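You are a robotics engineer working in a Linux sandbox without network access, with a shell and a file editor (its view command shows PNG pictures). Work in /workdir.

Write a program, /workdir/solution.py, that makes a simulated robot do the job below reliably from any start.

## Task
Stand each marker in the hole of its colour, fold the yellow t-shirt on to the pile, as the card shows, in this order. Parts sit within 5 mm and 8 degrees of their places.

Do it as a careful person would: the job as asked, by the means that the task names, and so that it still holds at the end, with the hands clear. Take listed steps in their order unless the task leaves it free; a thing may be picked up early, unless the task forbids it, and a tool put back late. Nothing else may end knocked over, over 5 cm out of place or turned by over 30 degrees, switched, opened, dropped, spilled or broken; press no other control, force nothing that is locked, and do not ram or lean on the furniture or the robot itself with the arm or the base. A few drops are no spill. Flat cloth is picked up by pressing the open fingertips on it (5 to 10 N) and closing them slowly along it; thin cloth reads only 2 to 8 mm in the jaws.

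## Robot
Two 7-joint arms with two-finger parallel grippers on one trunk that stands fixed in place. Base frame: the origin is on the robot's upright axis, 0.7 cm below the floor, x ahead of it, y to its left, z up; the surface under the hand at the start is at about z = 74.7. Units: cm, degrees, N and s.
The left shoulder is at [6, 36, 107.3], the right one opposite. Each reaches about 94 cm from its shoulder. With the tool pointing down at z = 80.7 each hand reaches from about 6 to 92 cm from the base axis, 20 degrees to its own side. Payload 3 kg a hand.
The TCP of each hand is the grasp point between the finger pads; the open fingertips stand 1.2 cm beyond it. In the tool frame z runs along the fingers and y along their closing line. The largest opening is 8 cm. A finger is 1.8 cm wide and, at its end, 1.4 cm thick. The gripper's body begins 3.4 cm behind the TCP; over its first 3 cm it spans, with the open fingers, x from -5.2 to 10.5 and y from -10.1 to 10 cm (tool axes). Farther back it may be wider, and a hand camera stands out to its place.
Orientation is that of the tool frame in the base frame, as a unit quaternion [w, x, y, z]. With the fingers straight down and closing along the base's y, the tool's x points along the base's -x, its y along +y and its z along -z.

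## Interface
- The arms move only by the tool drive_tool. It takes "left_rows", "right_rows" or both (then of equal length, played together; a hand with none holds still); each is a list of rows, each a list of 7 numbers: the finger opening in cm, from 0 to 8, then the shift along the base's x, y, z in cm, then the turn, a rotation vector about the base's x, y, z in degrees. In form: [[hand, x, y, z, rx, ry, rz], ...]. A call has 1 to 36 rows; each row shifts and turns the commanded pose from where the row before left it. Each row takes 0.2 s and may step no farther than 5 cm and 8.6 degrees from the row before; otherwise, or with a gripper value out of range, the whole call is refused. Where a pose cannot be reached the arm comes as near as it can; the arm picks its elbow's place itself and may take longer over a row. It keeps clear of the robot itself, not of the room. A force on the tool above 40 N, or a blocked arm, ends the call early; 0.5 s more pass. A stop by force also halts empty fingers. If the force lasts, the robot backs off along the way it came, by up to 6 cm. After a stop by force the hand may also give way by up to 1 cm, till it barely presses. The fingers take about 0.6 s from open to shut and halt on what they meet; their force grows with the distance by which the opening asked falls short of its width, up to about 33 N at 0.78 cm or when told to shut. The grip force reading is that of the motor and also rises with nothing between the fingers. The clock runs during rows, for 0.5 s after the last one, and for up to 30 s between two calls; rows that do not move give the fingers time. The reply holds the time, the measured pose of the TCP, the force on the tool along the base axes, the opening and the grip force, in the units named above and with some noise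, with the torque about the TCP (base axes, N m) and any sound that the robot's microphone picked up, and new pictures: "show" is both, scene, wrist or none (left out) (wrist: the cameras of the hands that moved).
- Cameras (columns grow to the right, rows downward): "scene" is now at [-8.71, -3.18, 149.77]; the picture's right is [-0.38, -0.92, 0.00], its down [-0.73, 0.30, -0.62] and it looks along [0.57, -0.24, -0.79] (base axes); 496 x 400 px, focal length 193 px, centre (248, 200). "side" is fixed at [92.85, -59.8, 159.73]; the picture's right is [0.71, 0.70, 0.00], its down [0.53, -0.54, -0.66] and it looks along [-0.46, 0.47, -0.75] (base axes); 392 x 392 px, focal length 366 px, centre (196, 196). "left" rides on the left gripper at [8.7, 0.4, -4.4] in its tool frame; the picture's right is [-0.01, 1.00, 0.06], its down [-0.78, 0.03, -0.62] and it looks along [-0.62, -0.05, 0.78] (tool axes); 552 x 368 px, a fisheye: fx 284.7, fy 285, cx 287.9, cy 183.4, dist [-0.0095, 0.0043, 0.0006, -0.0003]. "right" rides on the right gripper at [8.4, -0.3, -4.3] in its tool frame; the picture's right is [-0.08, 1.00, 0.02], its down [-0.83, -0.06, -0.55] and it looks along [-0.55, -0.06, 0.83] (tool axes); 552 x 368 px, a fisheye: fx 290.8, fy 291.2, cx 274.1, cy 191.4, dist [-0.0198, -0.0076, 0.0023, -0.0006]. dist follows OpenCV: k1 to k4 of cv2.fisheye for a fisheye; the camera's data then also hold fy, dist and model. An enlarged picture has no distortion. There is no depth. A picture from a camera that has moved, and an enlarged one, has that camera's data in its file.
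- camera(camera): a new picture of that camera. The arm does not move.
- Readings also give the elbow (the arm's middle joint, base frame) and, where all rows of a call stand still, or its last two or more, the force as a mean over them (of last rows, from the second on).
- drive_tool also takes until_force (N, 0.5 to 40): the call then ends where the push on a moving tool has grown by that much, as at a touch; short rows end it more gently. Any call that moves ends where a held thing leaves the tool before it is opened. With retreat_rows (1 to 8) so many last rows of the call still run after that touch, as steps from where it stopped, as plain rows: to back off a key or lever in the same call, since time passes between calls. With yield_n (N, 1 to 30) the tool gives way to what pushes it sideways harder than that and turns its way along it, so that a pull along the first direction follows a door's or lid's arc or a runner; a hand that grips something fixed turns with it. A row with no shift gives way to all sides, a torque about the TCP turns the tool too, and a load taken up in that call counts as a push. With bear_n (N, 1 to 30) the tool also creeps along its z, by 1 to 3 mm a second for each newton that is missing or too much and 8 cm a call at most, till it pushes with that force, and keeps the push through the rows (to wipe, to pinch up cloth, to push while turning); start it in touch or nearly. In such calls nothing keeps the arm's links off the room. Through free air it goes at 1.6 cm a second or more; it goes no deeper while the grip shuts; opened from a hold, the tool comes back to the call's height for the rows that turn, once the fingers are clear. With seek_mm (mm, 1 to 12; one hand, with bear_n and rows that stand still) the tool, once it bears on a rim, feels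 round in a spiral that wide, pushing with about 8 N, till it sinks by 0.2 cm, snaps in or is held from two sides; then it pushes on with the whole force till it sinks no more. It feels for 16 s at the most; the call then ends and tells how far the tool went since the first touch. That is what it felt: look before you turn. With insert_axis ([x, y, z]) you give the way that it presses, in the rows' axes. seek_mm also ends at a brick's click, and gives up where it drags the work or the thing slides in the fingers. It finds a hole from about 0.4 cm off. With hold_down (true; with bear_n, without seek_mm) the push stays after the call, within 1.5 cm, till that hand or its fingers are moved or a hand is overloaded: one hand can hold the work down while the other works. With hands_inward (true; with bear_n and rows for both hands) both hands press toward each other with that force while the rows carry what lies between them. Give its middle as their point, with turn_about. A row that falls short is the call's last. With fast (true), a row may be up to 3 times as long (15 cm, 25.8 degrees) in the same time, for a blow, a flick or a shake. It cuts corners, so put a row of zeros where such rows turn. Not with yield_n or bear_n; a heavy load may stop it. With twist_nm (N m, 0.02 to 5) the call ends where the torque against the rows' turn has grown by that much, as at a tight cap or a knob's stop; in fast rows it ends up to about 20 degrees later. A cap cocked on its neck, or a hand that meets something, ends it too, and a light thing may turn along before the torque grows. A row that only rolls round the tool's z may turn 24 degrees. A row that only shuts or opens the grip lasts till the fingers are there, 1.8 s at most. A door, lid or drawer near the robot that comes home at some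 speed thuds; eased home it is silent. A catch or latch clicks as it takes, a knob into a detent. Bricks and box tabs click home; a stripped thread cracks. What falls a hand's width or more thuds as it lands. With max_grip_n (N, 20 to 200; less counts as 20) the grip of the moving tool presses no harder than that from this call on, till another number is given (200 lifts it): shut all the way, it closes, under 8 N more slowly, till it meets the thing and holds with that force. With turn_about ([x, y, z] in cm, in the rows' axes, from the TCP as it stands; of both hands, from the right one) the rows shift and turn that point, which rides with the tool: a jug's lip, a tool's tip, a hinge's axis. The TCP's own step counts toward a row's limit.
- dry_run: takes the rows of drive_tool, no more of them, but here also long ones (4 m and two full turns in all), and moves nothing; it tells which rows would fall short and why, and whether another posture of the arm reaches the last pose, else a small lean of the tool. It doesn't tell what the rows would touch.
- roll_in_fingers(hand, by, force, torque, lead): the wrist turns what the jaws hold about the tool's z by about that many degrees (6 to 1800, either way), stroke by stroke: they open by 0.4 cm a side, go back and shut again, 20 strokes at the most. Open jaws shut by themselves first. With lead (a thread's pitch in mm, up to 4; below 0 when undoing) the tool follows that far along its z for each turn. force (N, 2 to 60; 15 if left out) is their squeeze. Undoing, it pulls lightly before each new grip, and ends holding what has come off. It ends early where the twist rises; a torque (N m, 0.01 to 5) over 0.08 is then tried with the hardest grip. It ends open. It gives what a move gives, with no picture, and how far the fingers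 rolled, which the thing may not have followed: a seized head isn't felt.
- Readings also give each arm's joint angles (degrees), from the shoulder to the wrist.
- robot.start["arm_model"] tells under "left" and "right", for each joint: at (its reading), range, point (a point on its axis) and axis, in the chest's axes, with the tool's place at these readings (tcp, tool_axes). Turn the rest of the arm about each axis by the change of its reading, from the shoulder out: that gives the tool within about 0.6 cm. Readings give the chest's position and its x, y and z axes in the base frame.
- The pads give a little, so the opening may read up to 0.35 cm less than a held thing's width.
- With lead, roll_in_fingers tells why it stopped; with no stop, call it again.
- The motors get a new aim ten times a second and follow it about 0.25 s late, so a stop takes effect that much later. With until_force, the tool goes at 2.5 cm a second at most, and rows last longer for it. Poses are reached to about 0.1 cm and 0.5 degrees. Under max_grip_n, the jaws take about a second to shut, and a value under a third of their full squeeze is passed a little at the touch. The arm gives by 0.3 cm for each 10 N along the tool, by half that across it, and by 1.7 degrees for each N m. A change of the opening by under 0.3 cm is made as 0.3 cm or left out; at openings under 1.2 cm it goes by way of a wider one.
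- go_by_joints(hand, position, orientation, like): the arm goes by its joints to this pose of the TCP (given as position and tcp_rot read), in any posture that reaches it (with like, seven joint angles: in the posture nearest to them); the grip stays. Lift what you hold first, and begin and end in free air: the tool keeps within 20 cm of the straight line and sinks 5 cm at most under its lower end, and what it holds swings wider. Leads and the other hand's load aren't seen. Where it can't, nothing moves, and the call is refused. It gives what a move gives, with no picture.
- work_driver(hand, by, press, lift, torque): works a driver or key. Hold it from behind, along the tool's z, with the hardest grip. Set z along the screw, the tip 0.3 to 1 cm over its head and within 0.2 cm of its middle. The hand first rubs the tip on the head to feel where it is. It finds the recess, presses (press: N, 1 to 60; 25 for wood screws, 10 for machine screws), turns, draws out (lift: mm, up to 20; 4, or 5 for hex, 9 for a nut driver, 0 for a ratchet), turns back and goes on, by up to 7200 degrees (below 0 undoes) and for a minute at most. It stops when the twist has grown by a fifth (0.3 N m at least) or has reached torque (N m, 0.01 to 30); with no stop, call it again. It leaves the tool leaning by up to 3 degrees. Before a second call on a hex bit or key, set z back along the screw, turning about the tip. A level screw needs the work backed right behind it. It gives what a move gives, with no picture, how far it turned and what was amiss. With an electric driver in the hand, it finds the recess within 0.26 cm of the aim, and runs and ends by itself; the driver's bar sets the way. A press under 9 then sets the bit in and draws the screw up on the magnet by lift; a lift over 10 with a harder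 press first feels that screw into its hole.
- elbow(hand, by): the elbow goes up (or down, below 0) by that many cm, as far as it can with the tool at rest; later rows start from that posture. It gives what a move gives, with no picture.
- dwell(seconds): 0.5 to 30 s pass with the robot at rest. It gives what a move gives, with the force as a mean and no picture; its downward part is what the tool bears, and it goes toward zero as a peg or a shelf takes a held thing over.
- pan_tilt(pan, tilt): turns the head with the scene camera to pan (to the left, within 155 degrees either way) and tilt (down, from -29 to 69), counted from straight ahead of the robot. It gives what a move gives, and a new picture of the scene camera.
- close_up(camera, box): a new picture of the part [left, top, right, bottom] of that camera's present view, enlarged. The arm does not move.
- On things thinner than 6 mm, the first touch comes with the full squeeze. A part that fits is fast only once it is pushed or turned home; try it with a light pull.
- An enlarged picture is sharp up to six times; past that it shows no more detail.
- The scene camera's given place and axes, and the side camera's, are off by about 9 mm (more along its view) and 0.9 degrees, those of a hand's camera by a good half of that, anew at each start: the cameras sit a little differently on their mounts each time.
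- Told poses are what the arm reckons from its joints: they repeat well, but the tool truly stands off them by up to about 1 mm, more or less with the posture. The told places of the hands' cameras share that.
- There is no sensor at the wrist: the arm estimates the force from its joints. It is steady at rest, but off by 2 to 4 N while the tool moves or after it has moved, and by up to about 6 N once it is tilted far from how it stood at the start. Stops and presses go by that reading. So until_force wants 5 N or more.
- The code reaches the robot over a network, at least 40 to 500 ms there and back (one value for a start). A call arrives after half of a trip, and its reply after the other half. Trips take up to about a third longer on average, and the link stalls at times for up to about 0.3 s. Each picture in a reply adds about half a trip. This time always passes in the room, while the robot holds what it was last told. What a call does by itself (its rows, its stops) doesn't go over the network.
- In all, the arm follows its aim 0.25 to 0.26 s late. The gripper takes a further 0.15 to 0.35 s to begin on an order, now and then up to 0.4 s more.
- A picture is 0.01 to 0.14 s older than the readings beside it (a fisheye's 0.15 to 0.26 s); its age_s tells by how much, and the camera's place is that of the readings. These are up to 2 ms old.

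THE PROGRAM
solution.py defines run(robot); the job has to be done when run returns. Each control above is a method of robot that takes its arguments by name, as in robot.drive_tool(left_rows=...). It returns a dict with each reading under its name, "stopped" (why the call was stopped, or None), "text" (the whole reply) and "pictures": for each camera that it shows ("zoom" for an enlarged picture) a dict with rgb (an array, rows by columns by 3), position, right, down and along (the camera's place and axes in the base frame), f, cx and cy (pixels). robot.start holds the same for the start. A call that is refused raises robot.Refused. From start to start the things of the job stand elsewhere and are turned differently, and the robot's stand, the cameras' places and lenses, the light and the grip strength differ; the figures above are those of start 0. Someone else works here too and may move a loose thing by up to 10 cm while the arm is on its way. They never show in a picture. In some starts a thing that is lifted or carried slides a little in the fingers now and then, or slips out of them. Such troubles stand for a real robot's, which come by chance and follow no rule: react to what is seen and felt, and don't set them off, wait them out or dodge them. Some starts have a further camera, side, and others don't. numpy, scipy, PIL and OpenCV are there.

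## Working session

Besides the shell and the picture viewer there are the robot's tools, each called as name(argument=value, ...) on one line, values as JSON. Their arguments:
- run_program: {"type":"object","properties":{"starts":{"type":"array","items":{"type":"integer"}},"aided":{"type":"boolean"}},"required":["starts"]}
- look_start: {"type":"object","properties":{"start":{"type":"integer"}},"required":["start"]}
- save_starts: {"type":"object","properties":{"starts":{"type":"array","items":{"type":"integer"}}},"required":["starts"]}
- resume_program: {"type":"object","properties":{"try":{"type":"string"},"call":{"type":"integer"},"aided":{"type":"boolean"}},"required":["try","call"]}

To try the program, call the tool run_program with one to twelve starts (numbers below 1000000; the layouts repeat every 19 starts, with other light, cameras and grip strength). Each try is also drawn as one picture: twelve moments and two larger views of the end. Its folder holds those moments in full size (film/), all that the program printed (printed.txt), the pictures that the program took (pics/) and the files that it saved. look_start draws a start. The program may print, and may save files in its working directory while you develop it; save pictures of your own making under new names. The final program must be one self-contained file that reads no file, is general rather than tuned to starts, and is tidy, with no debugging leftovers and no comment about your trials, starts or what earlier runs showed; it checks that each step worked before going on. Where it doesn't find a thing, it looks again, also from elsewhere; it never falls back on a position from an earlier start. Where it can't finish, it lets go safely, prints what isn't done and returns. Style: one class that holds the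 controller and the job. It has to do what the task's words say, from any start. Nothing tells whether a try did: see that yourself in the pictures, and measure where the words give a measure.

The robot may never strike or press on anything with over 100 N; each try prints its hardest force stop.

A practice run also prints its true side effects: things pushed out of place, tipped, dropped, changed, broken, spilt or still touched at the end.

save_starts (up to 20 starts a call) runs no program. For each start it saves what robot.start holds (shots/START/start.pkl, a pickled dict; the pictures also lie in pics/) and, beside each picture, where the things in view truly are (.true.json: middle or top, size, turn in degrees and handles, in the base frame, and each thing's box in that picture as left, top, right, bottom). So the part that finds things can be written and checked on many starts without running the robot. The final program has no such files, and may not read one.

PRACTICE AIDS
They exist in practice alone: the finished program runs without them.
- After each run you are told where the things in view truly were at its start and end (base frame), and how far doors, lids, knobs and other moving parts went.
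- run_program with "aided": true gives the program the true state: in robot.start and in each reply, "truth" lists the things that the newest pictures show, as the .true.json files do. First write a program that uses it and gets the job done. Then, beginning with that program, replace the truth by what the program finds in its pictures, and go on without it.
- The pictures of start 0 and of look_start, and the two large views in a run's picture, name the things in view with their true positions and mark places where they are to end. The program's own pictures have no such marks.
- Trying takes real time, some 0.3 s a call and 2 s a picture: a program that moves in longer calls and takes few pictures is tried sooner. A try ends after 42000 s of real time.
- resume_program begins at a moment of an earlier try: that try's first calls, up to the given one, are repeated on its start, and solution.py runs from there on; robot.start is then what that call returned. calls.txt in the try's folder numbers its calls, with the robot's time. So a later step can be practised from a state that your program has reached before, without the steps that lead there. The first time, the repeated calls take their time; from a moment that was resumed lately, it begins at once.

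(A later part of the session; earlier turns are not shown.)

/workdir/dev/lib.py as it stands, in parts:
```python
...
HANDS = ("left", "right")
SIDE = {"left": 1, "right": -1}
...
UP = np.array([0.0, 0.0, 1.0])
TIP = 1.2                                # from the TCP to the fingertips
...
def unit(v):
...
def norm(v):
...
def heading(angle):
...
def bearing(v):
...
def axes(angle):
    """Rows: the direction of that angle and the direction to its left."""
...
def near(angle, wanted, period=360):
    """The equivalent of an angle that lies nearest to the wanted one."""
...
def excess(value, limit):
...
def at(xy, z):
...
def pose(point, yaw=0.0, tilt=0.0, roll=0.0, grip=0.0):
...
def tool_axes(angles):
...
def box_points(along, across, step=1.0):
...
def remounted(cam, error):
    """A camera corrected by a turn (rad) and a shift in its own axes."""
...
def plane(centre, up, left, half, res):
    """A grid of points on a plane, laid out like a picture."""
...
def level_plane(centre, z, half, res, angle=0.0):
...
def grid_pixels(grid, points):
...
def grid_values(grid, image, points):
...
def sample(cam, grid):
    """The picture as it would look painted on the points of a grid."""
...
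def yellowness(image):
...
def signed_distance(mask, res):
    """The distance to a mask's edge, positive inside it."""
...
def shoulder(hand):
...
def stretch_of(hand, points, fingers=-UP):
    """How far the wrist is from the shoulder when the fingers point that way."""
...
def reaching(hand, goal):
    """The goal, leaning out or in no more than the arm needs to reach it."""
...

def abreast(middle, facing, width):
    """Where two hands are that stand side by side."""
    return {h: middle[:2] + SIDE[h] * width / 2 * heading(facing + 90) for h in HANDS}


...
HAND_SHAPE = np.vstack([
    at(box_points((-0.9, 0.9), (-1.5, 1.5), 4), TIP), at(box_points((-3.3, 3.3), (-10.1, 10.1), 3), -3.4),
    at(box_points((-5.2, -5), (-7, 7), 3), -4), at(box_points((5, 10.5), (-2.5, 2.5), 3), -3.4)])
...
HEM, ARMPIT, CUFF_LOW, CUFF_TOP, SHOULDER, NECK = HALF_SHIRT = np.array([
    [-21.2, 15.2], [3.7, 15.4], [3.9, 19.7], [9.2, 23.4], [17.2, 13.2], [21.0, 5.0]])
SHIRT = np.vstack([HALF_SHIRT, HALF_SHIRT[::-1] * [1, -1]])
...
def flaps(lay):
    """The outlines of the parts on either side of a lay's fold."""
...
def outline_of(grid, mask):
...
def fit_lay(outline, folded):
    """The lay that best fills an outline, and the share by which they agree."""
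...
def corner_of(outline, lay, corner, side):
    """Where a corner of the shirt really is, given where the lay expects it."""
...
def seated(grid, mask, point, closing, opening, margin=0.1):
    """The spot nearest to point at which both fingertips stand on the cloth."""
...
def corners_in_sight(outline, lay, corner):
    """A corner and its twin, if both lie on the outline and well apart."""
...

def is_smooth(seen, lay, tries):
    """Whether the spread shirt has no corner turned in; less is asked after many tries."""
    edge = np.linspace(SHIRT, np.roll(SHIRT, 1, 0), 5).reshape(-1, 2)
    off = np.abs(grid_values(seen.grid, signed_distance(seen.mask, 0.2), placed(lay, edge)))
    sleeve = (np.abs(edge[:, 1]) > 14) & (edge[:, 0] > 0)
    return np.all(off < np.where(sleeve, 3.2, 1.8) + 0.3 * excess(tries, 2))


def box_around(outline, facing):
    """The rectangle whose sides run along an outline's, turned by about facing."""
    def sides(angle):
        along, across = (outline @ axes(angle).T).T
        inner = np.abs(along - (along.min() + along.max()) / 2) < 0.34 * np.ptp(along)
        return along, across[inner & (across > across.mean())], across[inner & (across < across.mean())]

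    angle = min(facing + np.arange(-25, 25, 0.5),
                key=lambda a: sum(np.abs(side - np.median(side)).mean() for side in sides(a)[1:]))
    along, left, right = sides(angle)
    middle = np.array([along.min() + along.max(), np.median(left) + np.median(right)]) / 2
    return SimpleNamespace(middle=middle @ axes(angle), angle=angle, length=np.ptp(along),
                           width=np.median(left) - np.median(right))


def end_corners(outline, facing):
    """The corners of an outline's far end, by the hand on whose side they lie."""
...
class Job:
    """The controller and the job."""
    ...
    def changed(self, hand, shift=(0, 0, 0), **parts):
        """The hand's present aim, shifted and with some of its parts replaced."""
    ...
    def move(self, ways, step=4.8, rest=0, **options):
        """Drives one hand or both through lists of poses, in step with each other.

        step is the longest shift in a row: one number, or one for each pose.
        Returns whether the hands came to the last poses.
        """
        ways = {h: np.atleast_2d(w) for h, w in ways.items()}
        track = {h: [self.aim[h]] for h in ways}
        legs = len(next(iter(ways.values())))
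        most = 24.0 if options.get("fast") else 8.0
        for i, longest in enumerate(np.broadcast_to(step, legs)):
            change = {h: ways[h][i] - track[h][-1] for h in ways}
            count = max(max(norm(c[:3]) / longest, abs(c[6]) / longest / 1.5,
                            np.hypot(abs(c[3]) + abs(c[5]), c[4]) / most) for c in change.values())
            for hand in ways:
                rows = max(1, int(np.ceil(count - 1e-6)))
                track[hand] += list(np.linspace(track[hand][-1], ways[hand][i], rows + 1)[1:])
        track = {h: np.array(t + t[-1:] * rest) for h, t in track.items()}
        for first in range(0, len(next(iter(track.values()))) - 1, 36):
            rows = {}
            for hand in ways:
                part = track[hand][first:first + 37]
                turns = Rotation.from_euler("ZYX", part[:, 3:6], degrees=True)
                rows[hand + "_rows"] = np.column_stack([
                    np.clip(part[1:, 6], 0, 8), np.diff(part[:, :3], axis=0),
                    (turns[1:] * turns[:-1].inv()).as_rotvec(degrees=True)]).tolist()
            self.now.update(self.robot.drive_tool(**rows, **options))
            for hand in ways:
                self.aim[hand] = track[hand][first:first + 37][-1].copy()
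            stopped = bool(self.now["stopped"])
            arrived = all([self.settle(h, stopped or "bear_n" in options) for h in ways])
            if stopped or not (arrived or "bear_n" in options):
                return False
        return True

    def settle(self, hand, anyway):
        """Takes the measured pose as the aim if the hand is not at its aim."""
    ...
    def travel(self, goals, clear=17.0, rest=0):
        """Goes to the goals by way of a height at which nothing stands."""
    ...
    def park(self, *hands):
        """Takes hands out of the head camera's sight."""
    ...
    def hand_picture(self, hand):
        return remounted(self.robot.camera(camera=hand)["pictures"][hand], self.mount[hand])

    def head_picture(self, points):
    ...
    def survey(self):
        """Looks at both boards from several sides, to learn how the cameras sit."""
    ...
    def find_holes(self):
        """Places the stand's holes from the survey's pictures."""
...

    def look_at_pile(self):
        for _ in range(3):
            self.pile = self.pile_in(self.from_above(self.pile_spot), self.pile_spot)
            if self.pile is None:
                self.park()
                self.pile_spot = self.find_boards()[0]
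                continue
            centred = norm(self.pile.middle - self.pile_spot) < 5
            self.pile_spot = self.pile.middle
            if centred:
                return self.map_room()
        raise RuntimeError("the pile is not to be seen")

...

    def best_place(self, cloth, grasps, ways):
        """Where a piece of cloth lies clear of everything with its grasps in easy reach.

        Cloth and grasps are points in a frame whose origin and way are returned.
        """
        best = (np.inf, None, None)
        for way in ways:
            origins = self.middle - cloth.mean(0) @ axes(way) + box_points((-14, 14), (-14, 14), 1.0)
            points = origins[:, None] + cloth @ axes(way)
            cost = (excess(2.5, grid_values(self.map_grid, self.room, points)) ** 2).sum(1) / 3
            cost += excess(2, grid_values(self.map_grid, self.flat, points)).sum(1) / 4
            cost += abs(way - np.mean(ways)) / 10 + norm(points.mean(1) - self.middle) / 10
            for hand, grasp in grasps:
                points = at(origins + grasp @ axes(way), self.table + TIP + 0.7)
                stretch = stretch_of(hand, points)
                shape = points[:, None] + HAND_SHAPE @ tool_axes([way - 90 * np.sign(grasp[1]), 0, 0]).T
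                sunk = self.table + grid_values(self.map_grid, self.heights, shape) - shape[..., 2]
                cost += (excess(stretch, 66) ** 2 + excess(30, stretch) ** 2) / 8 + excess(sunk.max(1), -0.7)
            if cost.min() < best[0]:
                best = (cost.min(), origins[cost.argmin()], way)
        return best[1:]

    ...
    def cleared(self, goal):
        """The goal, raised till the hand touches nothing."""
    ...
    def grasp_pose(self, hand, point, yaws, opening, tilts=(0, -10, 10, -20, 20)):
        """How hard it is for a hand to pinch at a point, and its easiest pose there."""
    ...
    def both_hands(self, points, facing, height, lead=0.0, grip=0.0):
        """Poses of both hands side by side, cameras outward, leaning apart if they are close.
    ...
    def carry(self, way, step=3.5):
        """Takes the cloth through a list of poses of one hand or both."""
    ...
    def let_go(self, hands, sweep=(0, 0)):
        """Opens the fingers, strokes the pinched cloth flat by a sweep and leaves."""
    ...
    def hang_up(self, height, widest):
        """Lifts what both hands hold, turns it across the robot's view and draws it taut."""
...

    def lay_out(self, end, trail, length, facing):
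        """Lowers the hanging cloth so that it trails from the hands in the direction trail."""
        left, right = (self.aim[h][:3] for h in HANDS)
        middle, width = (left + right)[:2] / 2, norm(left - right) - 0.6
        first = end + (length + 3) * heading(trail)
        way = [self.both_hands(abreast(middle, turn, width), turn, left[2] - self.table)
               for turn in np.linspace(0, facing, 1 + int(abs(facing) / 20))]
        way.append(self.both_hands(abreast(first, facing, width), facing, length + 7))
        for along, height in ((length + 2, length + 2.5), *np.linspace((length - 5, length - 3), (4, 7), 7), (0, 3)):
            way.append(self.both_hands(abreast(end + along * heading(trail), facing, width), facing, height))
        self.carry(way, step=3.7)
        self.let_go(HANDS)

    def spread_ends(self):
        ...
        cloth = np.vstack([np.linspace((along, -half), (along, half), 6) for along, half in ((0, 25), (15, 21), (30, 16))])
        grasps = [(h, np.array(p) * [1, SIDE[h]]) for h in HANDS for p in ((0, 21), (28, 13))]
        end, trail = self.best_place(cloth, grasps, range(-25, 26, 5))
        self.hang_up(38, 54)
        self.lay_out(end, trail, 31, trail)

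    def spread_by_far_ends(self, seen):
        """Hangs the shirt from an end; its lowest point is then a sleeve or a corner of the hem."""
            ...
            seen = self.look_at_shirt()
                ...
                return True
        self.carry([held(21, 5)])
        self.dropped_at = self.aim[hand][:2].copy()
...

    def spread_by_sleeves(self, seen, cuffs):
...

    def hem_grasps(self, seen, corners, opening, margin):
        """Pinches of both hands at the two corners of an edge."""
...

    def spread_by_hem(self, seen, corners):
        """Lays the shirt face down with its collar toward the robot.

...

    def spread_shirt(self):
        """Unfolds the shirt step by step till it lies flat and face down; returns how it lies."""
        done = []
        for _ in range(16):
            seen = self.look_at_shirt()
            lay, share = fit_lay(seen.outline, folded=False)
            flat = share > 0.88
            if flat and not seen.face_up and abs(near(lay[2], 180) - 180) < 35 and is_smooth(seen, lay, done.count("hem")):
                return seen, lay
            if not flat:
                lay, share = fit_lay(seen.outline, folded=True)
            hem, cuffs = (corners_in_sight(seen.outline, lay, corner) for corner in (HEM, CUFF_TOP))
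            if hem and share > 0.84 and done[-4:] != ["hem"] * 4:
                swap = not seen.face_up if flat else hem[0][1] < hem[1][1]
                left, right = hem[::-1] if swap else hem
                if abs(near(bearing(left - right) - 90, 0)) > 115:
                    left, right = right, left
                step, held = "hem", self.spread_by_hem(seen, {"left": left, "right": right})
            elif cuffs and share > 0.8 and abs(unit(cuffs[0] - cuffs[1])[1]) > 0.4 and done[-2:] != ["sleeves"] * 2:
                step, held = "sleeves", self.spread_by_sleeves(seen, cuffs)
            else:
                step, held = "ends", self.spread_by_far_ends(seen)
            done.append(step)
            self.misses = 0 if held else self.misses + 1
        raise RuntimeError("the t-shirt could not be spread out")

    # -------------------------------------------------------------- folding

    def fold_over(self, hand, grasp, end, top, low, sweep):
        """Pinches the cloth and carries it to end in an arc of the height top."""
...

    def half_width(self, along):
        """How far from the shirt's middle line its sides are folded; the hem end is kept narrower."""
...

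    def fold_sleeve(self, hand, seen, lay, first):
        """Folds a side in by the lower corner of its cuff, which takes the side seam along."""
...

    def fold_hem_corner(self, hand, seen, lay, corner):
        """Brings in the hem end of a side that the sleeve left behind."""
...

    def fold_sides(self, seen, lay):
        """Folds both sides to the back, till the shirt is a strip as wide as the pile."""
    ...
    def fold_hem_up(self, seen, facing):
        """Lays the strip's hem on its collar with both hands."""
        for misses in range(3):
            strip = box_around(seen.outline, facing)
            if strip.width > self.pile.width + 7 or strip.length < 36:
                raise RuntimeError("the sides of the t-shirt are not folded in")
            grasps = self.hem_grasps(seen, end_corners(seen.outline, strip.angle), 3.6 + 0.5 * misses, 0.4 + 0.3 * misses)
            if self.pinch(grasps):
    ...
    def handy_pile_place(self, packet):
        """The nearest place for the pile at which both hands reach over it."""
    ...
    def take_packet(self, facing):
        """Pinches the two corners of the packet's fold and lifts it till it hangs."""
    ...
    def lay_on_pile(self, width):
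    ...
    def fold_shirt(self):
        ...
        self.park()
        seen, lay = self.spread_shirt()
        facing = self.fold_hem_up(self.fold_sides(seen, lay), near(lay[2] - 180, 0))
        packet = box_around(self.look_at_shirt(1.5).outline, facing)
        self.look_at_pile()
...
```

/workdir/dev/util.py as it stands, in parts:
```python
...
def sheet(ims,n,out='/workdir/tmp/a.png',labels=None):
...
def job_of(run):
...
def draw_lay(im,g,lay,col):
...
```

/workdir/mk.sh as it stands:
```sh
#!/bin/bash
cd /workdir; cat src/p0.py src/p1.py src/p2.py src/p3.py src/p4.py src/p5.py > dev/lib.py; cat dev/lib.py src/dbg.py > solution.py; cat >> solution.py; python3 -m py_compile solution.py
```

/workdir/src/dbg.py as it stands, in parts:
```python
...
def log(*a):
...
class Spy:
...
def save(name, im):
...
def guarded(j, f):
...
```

View /workdir/tmp/a.png

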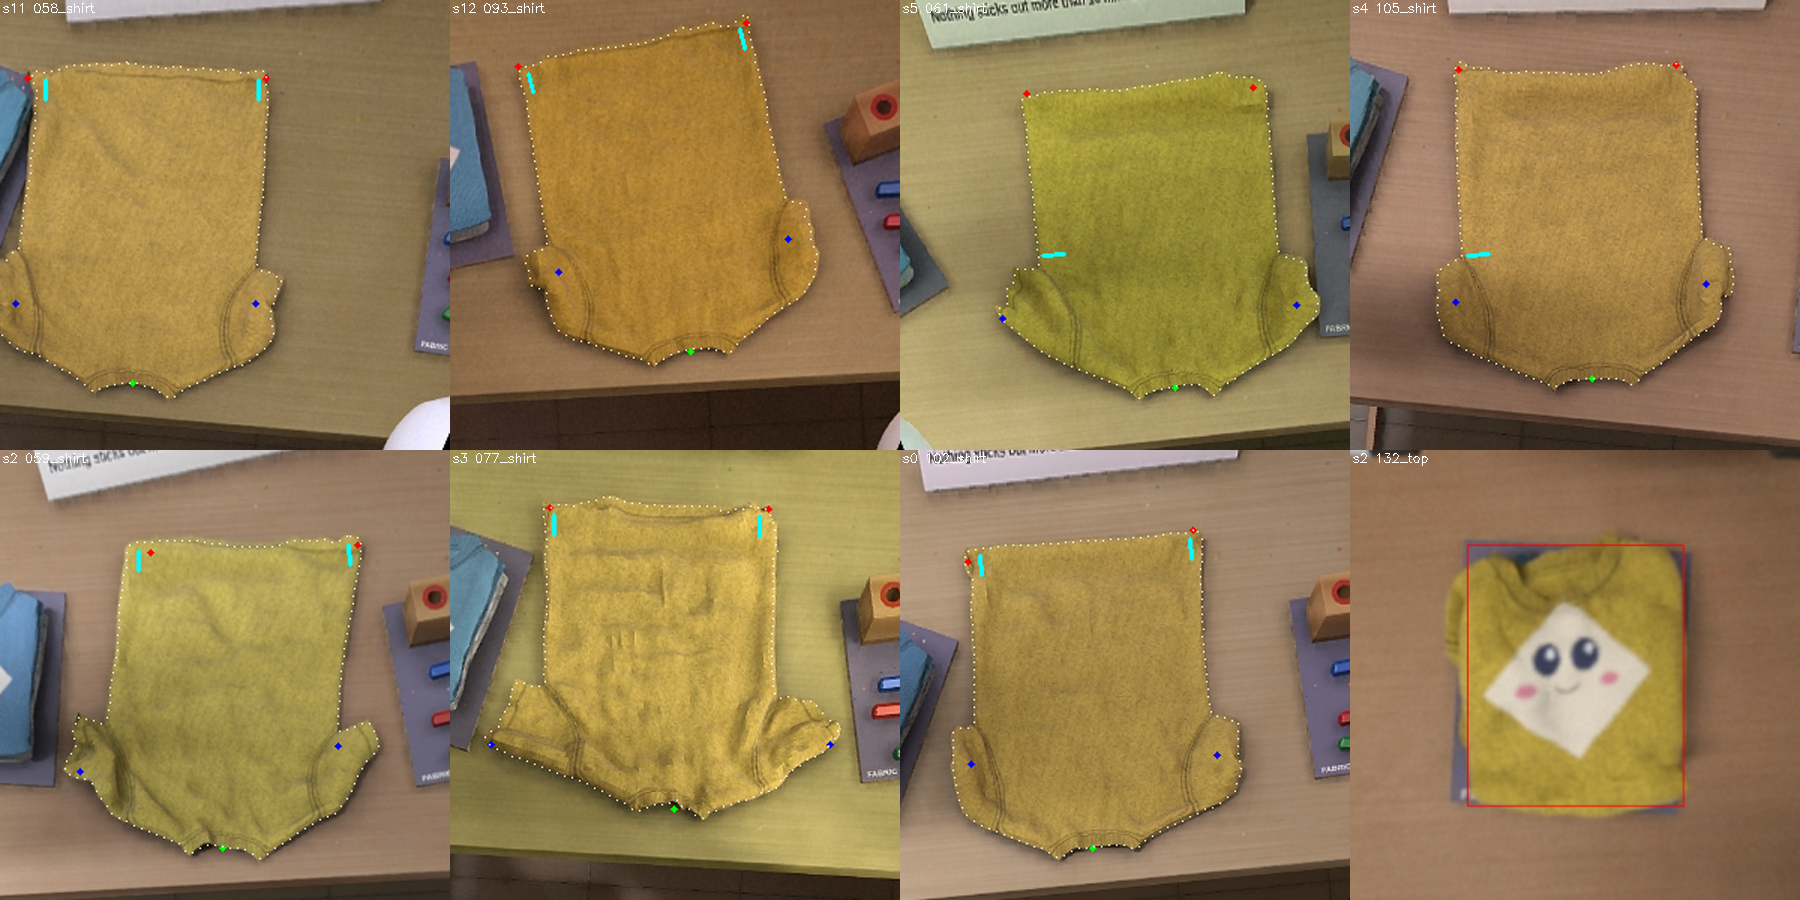

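```bash
cd /workdir && python3 - <<'E'
def sub(f,a,b):
    p=open(f).read(); assert p.count(a)==1,(f,a,p.count(a)); open(f,'w').write(p.replace(a,b))
def subdef(f,name,new):
    import re
    p=open(f).read(); m=re.search(r'^( *)def '+name+r'\(.*?(?=\n\n+\1(def |# -|[A-Z#])|\Z)',p,re.S|re.M); assert m,name
    open(f,'w').write(p[:m.start()]+new.strip('\n')+('\n' if m.end()==len(p) else '')+p[m.end():])
import inspect
open('dev/ed.py','w').write('''import re
def sub(f,a,b):
    f='/workdir/src/'+f+'.py'; p=open(f).read(); assert p.count(a)==1,(f,a,p.count(a)); open(f,'w').write(p.replace(a,b))
def subdef(f,name,new):
    f='/workdir/src/'+f+'.py'; p=open(f).read(); m=re.search(r'^( *)def '+name+r'\\(.*?(?=\\n\\n+\\1(def |# -|[A-Z#])|\\Z)',p,re.S|re.M); assert m,name
    rest=p[m.end():]
    if not new: open(f,'w').write((p[:m.start()]+rest.lstrip('\\n')).rstrip('\\n')+'\\n'); return
    open(f,'w').write(p[:m.start()]+new.strip('\\n')+('\\n' if not rest else '')+rest)
''')
E
cd dev && python3 - <<'E'
from ed import *
sub('p2','''        for first in range(0, len(next(iter(track.values()))) - 1, 36):
            rows = {}
            for hand in ways:
                part = track[hand][first:first + 37]
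                turns = Rotation.from_euler("ZYX", part[:, 3:6], degrees=True)
                rows[hand + "_rows"] = np.column_stack([
                    np.clip(part[1:, 6], 0, 8), np.diff(part[:, :3], axis=0),
                    (turns[1:] * turns[:-1].inv()).as_rotvec(degrees=True)]).tolist()
            self.now.update(self.robot.drive_tool(**rows, **options))
            for hand in ways:
                self.aim[hand] = track[hand][first:first + 37][-1].copy()
            stopped = bool(self.now["stopped"])
            arrived = all([self.settle(h, stopped or "bear_n" in options) for h in ways])
            if stopped or not (arrived or "bear_n" in options):
                return False
        return True
''','''        rows = {}
        for hand in ways:
            part = track[hand][:37]
            turns = Rotation.from_euler("ZYX", part[:, 3:6], degrees=True)
            rows[hand + "_rows"] = np.column_stack([
                np.clip(part[1:, 6], 0, 8), np.diff(part[:, :3], axis=0),
                (turns[1:] * turns[:-1].inv()).as_rotvec(degrees=True)]).tolist()
        self.now.update(self.robot.drive_tool(**rows, **options))
        self.aim.update({h: t[:37][-1].copy() for h, t in track.items()})
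        stopped, pressing = bool(self.now["stopped"]), "bear_n" in options
        arrived = all([self.settle(h, stopped or pressing) for h in ways])
        if not stopped and len(next(iter(track.values()))) > 37:
            return self.move({h: t[37:] for h, t in track.items()}, np.max(step), **options)
        return not stopped and (arrived or pressing)
''')
sub('p2','''        most = 24.0 if options.get("fast") else 8.0
''','')
sub('p2',"c[4]) / most) for","c[4]) / 8) for")
subdef('p4','best_place','''
    def best_place(self, cloth, pairs, ways):
        """The cost, origin and way of the frame in which a piece of cloth lies best.

        The points of the cloth have to lie clear of everything, and the pairs of
        points (left, right) have to be in easy reach of the two hands.
        """
        best = (np.inf, None, None)
        for way in ways:
            origins = self.middle - cloth.mean(0) @ axes(way) + box_points((-14, 14), (-14, 14), 1.0)
            points = origins[:, None] + cloth @ axes(way)
            cost = (excess(2.5, grid_values(self.map_grid, self.room, points)) ** 2).sum(1) / 3
            cost += excess(2, grid_values(self.map_grid, self.flat, points)).sum(1) / 4
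            cost += abs(way - np.mean(ways)) / 10 + norm(points.mean(1) - self.middle) / 10
            for pair in np.array(pairs) @ axes(way):
                facing = bearing(pair[0] - pair[1]) - 90
                for hand, own, other in zip(HANDS, pair, pair[::-1]):
                    points = at(origins + own, self.table + TIP + 0.7)
                    stretch = stretch_of(hand, points)
                    shape = points[:, None] + 1.1 * HAND_SHAPE @ tool_axes([facing - 90 * SIDE[hand], 0, 0]).T
                    sunk = self.table + grid_values(self.map_grid, self.heights, shape) - shape[..., 2]
                    cost += (excess(stretch, 66) ** 2 + excess(27, stretch) ** 2) / 8 + excess(sunk.max(1), -0.5) / 2
                    cost += crowding(hand, origins + own, origins + other) ** 2 / 4
            if cost.min() < best[0]:
                best = (cost.min(), origins[cost.argmin()], way)
        return best
''')
sub('p1','''def abreast(''','''def crowding(hand, own, other):
    """By how much the other hand stands too close beside this hand's forearm."""
    out = unit(own - shoulder(hand)[:2])
    behind = ((own - other) * out).sum(-1)
    beside = SIDE[hand] * ((own - other) * out[..., ::-1] * [-1, 1]).sum(-1)
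    return excess(7 + 0.25 * behind, beside)


def abreast(''')
subdef('p1','is_smooth','')
subdef('p1','box_around','''
def box_around(outline, facing, part=(0.16, 0.84)):
    """The rectangle, turned by about facing, whose sides follow that part of an outline's length."""
    def sides(angle):
        along, across = (outline @ axes(angle).T).T
        share = (along - along.min()) / np.ptp(along)
        inner = (part[0] < share) & (share < part[1])
        return along, across[inner & (across > across.mean())], across[inner & (across < across.mean())]

    angle = min(facing + np.arange(-25, 25, 0.5), key=lambda a: sum(side.var() for side in sides(a)[1:]))
    along, left, right = sides(angle)
    middle = np.array([along.min() + along.max(), np.median(left) + np.median(right)]) / 2
    return SimpleNamespace(middle=middle @ axes(angle), angle=angle, length=np.ptp(along),
                           width=np.median(left) - np.median(right))


def turned_in(seen, body):
    """By how much the spread shirt falls short of its full shape, the sleeves aside."""
    half = np.array([[1.2, 4.5], [5.5, 11.5], [14, 14], [24, 13.7], [32, 13.7], [38.5, 12.5], [39.5, 0]])
    points = body.middle + (np.vstack([half, half * [1, -1]]) - [body.length / 2, 0]) @ axes(body.angle)
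    return -grid_values(seen.grid, signed_distance(seen.mask, 0.2), points).min()
''')
sub('p4','''        grasps = [(h, np.array(p) * [1, SIDE[h]]) for h in HANDS for p in ((0, 21), (28, 13))]
        end, trail = self.best_place(cloth, grasps, range(-25, 26, 5))''','''        _, end, trail = self.best_place(cloth, [[(0, 21), (0, -21)], [(28, 15), (28, -15)]], range(-25, 26, 5))''')
subdef('p4','lay_out','''
    def lay_out(self, end, trail, length, facing):
        """Lowers the hanging cloth so that this length of it trails from the hands in the direction trail."""
        left, right = (self.aim[h][:3] for h in HANDS)
        middle, width, high = (left + right)[:2] / 2, norm(left - right) - 0.6, left[2] - self.table
        first = end + (length + 3) * heading(trail)
        way = [self.both_hands(abreast(middle + part * (first - middle), part * facing, width), part * facing, high)
               for part in np.linspace(0.2, 1, 5)]
        for along, height in ((length + 2, length + 2.5), *np.linspace((length - 5, length - 3), (4, 7), 7), (0, 3)):
            way.append(self.both_hands(abreast(end + along * heading(trail), facing, width), facing, height))
        self.carry(way, step=3.7)
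        self.let_go(HANDS)
''')
sub('p4','self.carry([held(21, 5)])','self.carry([held(8, 45), held(-4, 30), held(12, 5)], step=4.5)')
subdef('p4','hem_grasps','''
    def corner_grasps(self, seen, corners, opening, margin):
        """Pinches of both hands at the two corners of an edge; the fingers close across it."""
        facing = near(bearing(corners["left"] - corners["right"]) - 90, 0)
        opening, margin = opening + 0.5 * min(self.misses, 3), margin + 0.2 * min(self.misses, 3)
        left, right = (seated(seen.grid, seen.mask, corners[h], facing, opening, margin) for h in HANDS)
        width = max(norm(left - right), 12.5)
        points = abreast((left + right) / 2, bearing(left - right) - 90, width)
        grasps = {}
        for hand in HANDS:
            tilts = [-1.4 * (23 - width)] if width < 23 else [-18] if SIDE[hand] * facing > 60 else [0, -10, 12, -20, 24]
            grasps[hand] = self.grasp_pose(hand, points[hand], [facing - 90 * SIDE[hand]], opening, tilts)[1]
            grasps[hand][3] = facing - 90 * SIDE[hand]
        return grasps
''')
subdef('p4','spread_by_hem','''
    def folding_place(self):
        """Where to lay the hem, and which way it points: aslant, so that both hands reach a side or an end."""
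        cloth = np.vstack([SHIRT, (SHIRT + np.roll(SHIRT, 1, 0)) / 2, box_points((-14, 14), (-8, 8), 9)])
        cloth = np.clip(cloth, -21, 21) * [-1, 1] - [19.2, 0]
        ends = [[(along, half), (along, -half)] for along, half in ((0, 13.5), (0, 6.8), (-21, 8), (-40, 6.8))]
        sides = np.array([[(-0.5, 13 * side), (-30, 18 * side)] for side in (1, -1)])
        return min((self.best_place(cloth, [*ends, *sides[:, ::turn]], turn * np.arange(30, 61, 5)) for turn in (1, -1)),
                   key=lambda place: place[0])[1:]

    def spread_by_hem(self, seen, corners):
        """Lays the shirt face down with its collar toward the robot.

        If it hangs the wrong way round for that, it is laid sideways, so that the hands can change corners.
        """
        if not self.pinch(self.corner_grasps(seen, corners, 2.6, 0.2)):
            return False
        self.hang_up(46, 28.5)
        if self.faces_robot():
            side = 1 if self.middle[1] > 0 else -1
            hem = np.array([(0, 13.5), (0, -13.5)])
            _, end, trail = self.best_place(box_points((-2, 34), (-15, 15), 8), [hem, -hem], side * np.arange(80, 101, 5))
            self.lay_out(end, trail, 24, trail)
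            seen = self.look_at_shirt()
            if not self.pinch(self.corner_grasps(seen, end_corners(seen.outline, trail + 180), 2.8, 0.3)):
                return False
            self.hang_up(46, 28.5)
        end, facing = self.folding_place()
        self.lay_out(end, facing + 180, 40, facing)
        return True
''')
subdef('p4','spread_shirt','''
    def spread_shirt(self):
        """Unfolds the shirt step by step till it lies ready for folding; returns it and the box of its body."""
        done = []
        for _ in range(16):
            seen = self.look_at_shirt()
            lay, share = fit_lay(seen.outline, folded=False)
            flat = share > 0.86
            if flat:
                body = box_around(seen.outline, near(lay[2] + 180, 0), (0.52, 0.92))
                smooth = turned_in(seen, body) < 0.1 * len(done)
                if smooth and not seen.face_up and 22 < abs(body.angle) < 70 and done[-1:] == ["hem"]:
                    return seen, body
                hem, cuffs = ([corner_of(seen.outline, lay, c, side) for side in (-1, 1)] for c in (HEM, CUFF_TOP))
                if not smooth and done[-1:] == ["hem"] and not self.misses:
                    hem = None
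            else:
                lay, share = fit_lay(seen.outline, folded=True)
                hem, cuffs = (corners_in_sight(seen.outline, lay, corner) for corner in (HEM, CUFF_TOP))
            if hem and share > 0.84 and done[-4:] != ["hem"] * 4:
                step, held = "hem", self.spread_by_hem(seen, dict(zip(HANDS, sorted(hem, key=lambda c: -c[1]))))
            elif cuffs and share > 0.8 and abs(unit(cuffs[0] - cuffs[1])[1]) > 0.4 and done[-2:] != ["sleeves"] * 2:
                step, held = "sleeves", self.spread_by_sleeves(seen, cuffs)
            else:
                step, held = "ends", self.spread_by_far_ends(seen)
            done.append(step)
            self.misses = 0 if held else self.misses + 1
        raise RuntimeError("the t-shirt could not be spread out")
''')
for n in ('fold_over','half_width','fold_sleeve','fold_hem_corner'): subdef('p5',n,'')
subdef('p5','fold_sides','''
    def fold_edge(self, hand, outward):
        """How far the folded cloth reaches out beside the fingers that hold it, or None."""
        cam = self.hand_picture(hand)
        outward = at(outward, 0)
        strip = plane(at(self.aim[hand], self.table + 1.1) + 8.5 * outward, -outward, np.cross(outward, UP), (6.5, 1.0), 0.1)
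        profile = ndimage.gaussian_filter1d(yellowness(sample(cam, strip))[0].mean(1), 2)
        rise = profile[8:] - profile[:-8]
        steps = np.flatnonzero(rise > max(0.12, 0.8 * rise.max()))
        return 15.0 - 0.1 * (steps[0] + 5) if len(steps) else None

    def fold_side(self, seen, body, side):
        """Carries a corner of the hem and the sleeve over the back; the hem end is made a little narrower."""
        frame = axes(body.angle) * [[1], [side]]
        hands = HANDS if body.angle > 0 else HANDS[::-1]
        for self.misses in range(4):
            scores = [seen.outline @ (way @ frame) for way in ([1, 1], [-0.8, 1])]
            corners = {h: seen.outline[score > score.max() - 0.3].mean(0) for h, score in zip(hands, scores)}
            grasps = self.corner_grasps(seen, corners, 2.7, 0.2)
            if self.pinch(grasps):
                break
            seen = self.look_at_shirt()
        else:
            raise RuntimeError("a side of the t-shirt could not be pinched")
        start = {h: (g[:2] - body.middle) @ frame.T for h, g in grasps.items()}
        line = {h: self.pile.width / 2 - 0.4 - 0.025 * start[h][0] for h in hands}
        end = {h: 2 * line[h] - start[h][1] + 2.0 for h in hands}
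        low = dict(zip(hands, (2.5, 3.2 if side > 0 else 4.0)))

        def held(part, rise):
            goals = {}
            for hand in hands:
                along, out = start[hand]
                height = max(TIP + 0.8 * rise * (out - line[hand] - 1), TIP + (low[hand] - TIP) * min(1, 4 * part))
                point = at(body.middle + [along, out + part * (end[hand] - out)] @ frame, self.table + height)
                goals[hand] = self.cleared(reaching(hand, pose(point, *grasps[hand][3:6])))
            return goals

        self.carry([held(*stage) for stage in ((0.08, 0.3), (0.28, 0.8), (0.5, 1), (0.72, 0.8), (1, 0))], step=3)
        for _ in range(2):
            reach = {h: self.fold_edge(h, frame[1]) for h in hands}
            spare = {h: 0 if reach[h] is None else np.clip(end[h] + reach[h] - line[h], 0, 1.8) for h in hands}
            if max(spare.values()) < 0.3:
                break
            end.update({h: end[h] - 1.6 * spare[h] for h in hands})
            self.carry([held(1, 0)], step=1.5)
        self.let_go(HANDS, -1.5 * frame[1])
        return self.look_at_shirt(0.8)
''')
sub('p5','''        for misses in range(3):
            strip =''','''        for self.misses in range(3):
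            strip =''')
sub('p5','self.hem_grasps(seen, end_corners(seen.outline, strip.angle), 3.6 + 0.5 * misses, 0.4 + 0.3 * misses)','self.corner_grasps(seen, end_corners(seen.outline, strip.angle), 3.6, 0.4)')
sub('p5','''        seen, lay = self.spread_shirt()
        facing = self.fold_hem_up(self.fold_sides(seen, lay), near(lay[2] - 180, 0))
''','''        seen, body = self.spread_shirt()
        for side in (1, -1):
            seen = self.fold_side(seen, body, side)
        facing = self.fold_hem_up(seen, body.angle)
''')
sub('dbg','''            return r
        return call''','''            tx = r.get("text", "")
            if "short" in tx or "near" in tx or "limit" in tx: log("   TEXT", " | ".join(l for l in tx.split("\\n") if not l.startswith(("left_", "right_", "chest", "head", "t:")))[:500])
            return r
        return call''')
sub('dbg','''    def look_at_pile(self):''','''    def fold_edge(self, hand, outward):
        r = Job.fold_edge(self, hand, outward); o = at(outward, 0); log("edge", hand, r)
        g = plane(at(self.aim[hand], self.table + 1.1) + 5 * o, o, np.cross(UP, o), (12, 12), 0.08); im = sample(self.last, g)
        if r: cv2.circle(im, grid_pixels(g, self.aim[hand][:2] + r * outward).round().astype(int).tolist(), 3, (255, 0, 0), -1)
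        save(f'v{self.robot.n:03d}_edge_{hand}', im); return r

    def hand_picture(self, hand):
        self.last = Job.hand_picture(self, hand); return self.last

    def look_at_pile(self):''')
E
cat > rehearse.py <<'E'
class Air(Dbg):
    lift = 8
    def seen_of(j,polys):
        g=level_plane(j.middle,j.table,(38,38),.2); m=np.zeros(g.shape[:2],np.uint8)
        for p in polys: cv2.fillPoly(m,[grid_pixels(g,p).round().astype(np.int32)],1)
        m=m>0; j.s=SimpleNamespace(grid=g,mask=m,outline=outline_of(g,m),middle=g[m].mean(0)[:2],area=m.sum()*.04,face_up=False); return j.s
    def look_at_shirt(j,*a): return j.s
    def holds(j,h): return True
    def faces_robot(j): return True
    def fold_edge(j,*a): return None
    def pinch(j,g):
        j.travel(g); log('pinch',g); j.move({h:j.changed(h,grip=0) for h in g}); return True
    def lay_out(j,end,trail,length,facing):
        log('lay',end,trail); j.seen_of(flaps(np.array([*(end+19.2*heading(trail)),trail,1,0,99.]))); j.facing=facing
        guarded(j,lambda:Job.lay_out(j,end,trail,length,facing)); j.park()
    def move(j,ways,*a,**k):
        if hasattr(j,'s'):
            ways={h:np.atleast_2d(np.array(w)) for h,w in ways.items()}
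            for w in ways.values(): w[:,2]=np.maximum(w[:,2],j.table+9.5)
        return Job.move(j,ways,*a,**k)
def run(robot):
    j=Air(Spy(robot)); j.survey(); j.find_holes(); j.look_at_pile(); j.park()
    R=np.array([[1,1],[1,-1],[-1,-1],[-1,1.]])
    s=j.seen_of([j.middle+R*15]); guarded(j,lambda:j.spread_by_hem(s,end_corners(s.outline,0))); j.park()
    b=box_around(j.s.outline,j.facing,(.52,.92))
    for side in (1,-1): guarded(j,lambda:j.fold_side(j.s,b,side)); j.park()
    guarded(j,lambda:j.fold_hem_up(j.seen_of([b.middle+R*[21,8.5]@axes(b.angle)]),b.angle)); j.park()
    s=j.seen_of([b.middle+(R*[11,9]-[12,0])@axes(b.angle)])
    pl=j.handy_pile_place(box_around(s.outline,b.angle)); log('shift',pl-j.pile.middle); j.pile.middle=pl
    guarded(j,lambda:j.lay_on_pile(j.take_packet(b.angle))); j.park()
E
cd ..; ./mk.sh < dev/rehearse.py; cd dev; cat > t5.py <<'E'
from util import *; from lib import *; import time,pickle
np.set_printoptions(precision=1,suppress=True)
ims=[];L=[]
for r in sorted(glob.glob('../runs/021*')):
    j=job_of(r); g=j.map_grid; im=sample(remounted(j.head,j.mount['scene']),g); im[...,0]=np.maximum(im[...,0],np.clip(j.heights*40,0,255))
    bp=j.best_place
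    def spy(*a): o=bp(*a); print(round(o[0],1),o[1],o[2],end=' | '); return o
    j.best_place=spy; print(r[-7:],j.middle,end=' ')
    e,f=j.folding_place(); draw_lay(im,g,np.array([*(e-19.2*heading(f)),f+180,1,0,99]),(0,0,255)); print()
    ims.append(im[:,:270]); L.append(r[-7:])
sheet(ims,6,labels=L)
E
python3 t5.py
```

```text
_start0 [51.8 -8.7] 63.8 [58.5  7.5] 55 | 70.6 [ 56.9 -22.1] -60 | 
_start1 [ 51.8 -18.2] 59.1 [63.5 -2.6] 45 | 101.7 [ 55.9 -28.6] -60 | 
start11 [ 49.  -18.1] 63.0 [60.7 -4.5] 45 | 83.3 [ 55.  -28.6] -60 | 
start12 [ 52.2 -13.7] 51.4 [67.8 -0.1] 45 | 94.0 [ 62.1 -28. ] -60 | 
start16 [53.  20.8] 103.1 [61.  30.4] 60 | 56.8 [65.7  0.5] -45 | 
_start2 [51.8  3.8] 74.5 [56.9 18.2] 60 | 62.6 [ 57.8 -14.4] -60 | 
_start3 [51.8 -4.7] 52.4 [62.4 11.5] 55 | 72.0 [ 61.4 -18.9] -55 | 
_start4 [51.  -1.5] 55.9 [60.6 11.8] 55 | 56.9 [ 60.6 -12.8] -55 | 
_start5 [52.2 14.5] 80.1 [55.3 27.9] 60 | 61.8 [58.6  2.4] -50 | 
_start6 [57.  10.7] 75.7 [65.7 21.1] 55 | 45.3 [69.7 -0. ] -45 | 
_start7 [52.2  4.9] 54.3 [60.9 17.2] 55 | 47.8 [62.4 -6.2] -50 | 
_start8 [53.4 -6.9] 46.2 [63.6  7.1] 50 | 52.5 [ 62.1 -18.3] -55 | 
```

View /workdir/tmp/a.png

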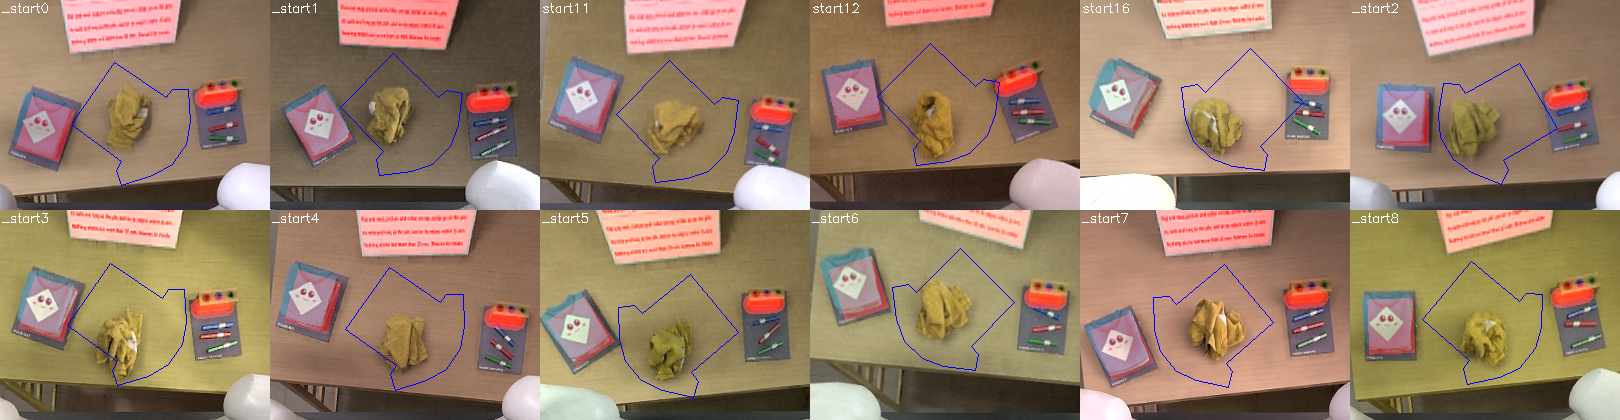

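```bash
cd /workdir/dev && python3 - <<'E'
from util import *; from lib import *
np.set_printoptions(precision=1,suppress=True)
j=job_of('../runs/021_start8'); e,f=j.folding_place()
ends = [[(along, half), (along, -half)] for along, half in ((0, 13.5), (0, 6.8), (-21, 8), (-40, 6.8))]
sides = np.array([[(-0.5, 13 * side), (-30, 18 * side)] for side in (1, -1)])
for pair in np.array([*ends,*sides])@axes(f)+e:
    print(pair.ravel(),np.array([[stretch_of(h,at(o,76)),crowding(h,o,p)] for h,o,p in zip(HANDS,pair,pair[::-1])]).ravel())
E
```

```text
[53.3 15.7 74.  -1.6] [43.9  0.  68.2  0. ]
[58.4 11.4 68.8  2.7] [50.2  0.2 65.8  0. ]
[ 44.   -3.9  56.3 -14.2] [47.4  4.8 47.1  0. ]
[ 32.7 -19.2  43.1 -27.9] [53.5  9.5 31.   0. ]
[53.4 15.  30.6 -4.3] [44.2  0.  32.9  5.8]
[ 73.3  -1.7  58.1 -27.5] [69.1  0.  45.2  0. ]
```

```bash
cd /workdir/dev && python3 - <<'E'
from ed import *
sub('p1','return excess(7 + 0.25 * behind, beside)','return (behind > 0) * excess(8 + 0.25 * behind, beside)')
E
cd ..; ./mk.sh < dev/rehearse.py; cd dev; python3 t5.py
```

```text
_start0 [51.8 -8.7] 10.6 [57.6  7.5] 55 | 16.4 [ 61.3 -14.7] -30 | 
_start1 [ 51.8 -18.2] 16.8 [59.6 -3.6] 45 | 34.5 [ 61.2 -23.9] -35 | 
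start11 [ 49.  -18.1] 13.1 [57.3 -0.3] 50 | 16.1 [ 60.4 -21.3] -30 | 
start12 [ 52.2 -13.7] 24.0 [66.8 -0.1] 45 | 49.0 [ 68.5 -18.8] -30 | 
start16 [53.  20.8] 27.9 [67.3 18.2] 30 | 17.0 [61.9 -2.2] -60 | 
_start2 [51.8  3.8] 7.5 [62.3 11.8] 30 | 10.1 [ 57.8 -14.4] -60 | 
_start3 [51.8 -4.7] 11.6 [61.4 10.5] 55 | 18.3 [ 66.1 -12.7] -30 | 
_start4 [51.  -1.5] 5.6 [57.  10.9] 60 | 5.7 [ 61.1 -14.6] -40 | 
_start5 [52.2 14.5] 11.0 [61.7 19.5] 30 | 8.7 [57.   0.2] -55 | 
_start6 [57.  10.7] 32.1 [70.4 15.8] 30 | 17.6 [65.  -2.7] -60 | 
_start7 [52.2  4.9] 2.1 [62.6 12.6] 35 | 1.4 [60.5 -8.2] -50 | 
_start8 [53.4 -6.9] 5.6 [61.1  8.3] 55 | 8.1 [ 65.8 -13.9] -30 | 
```

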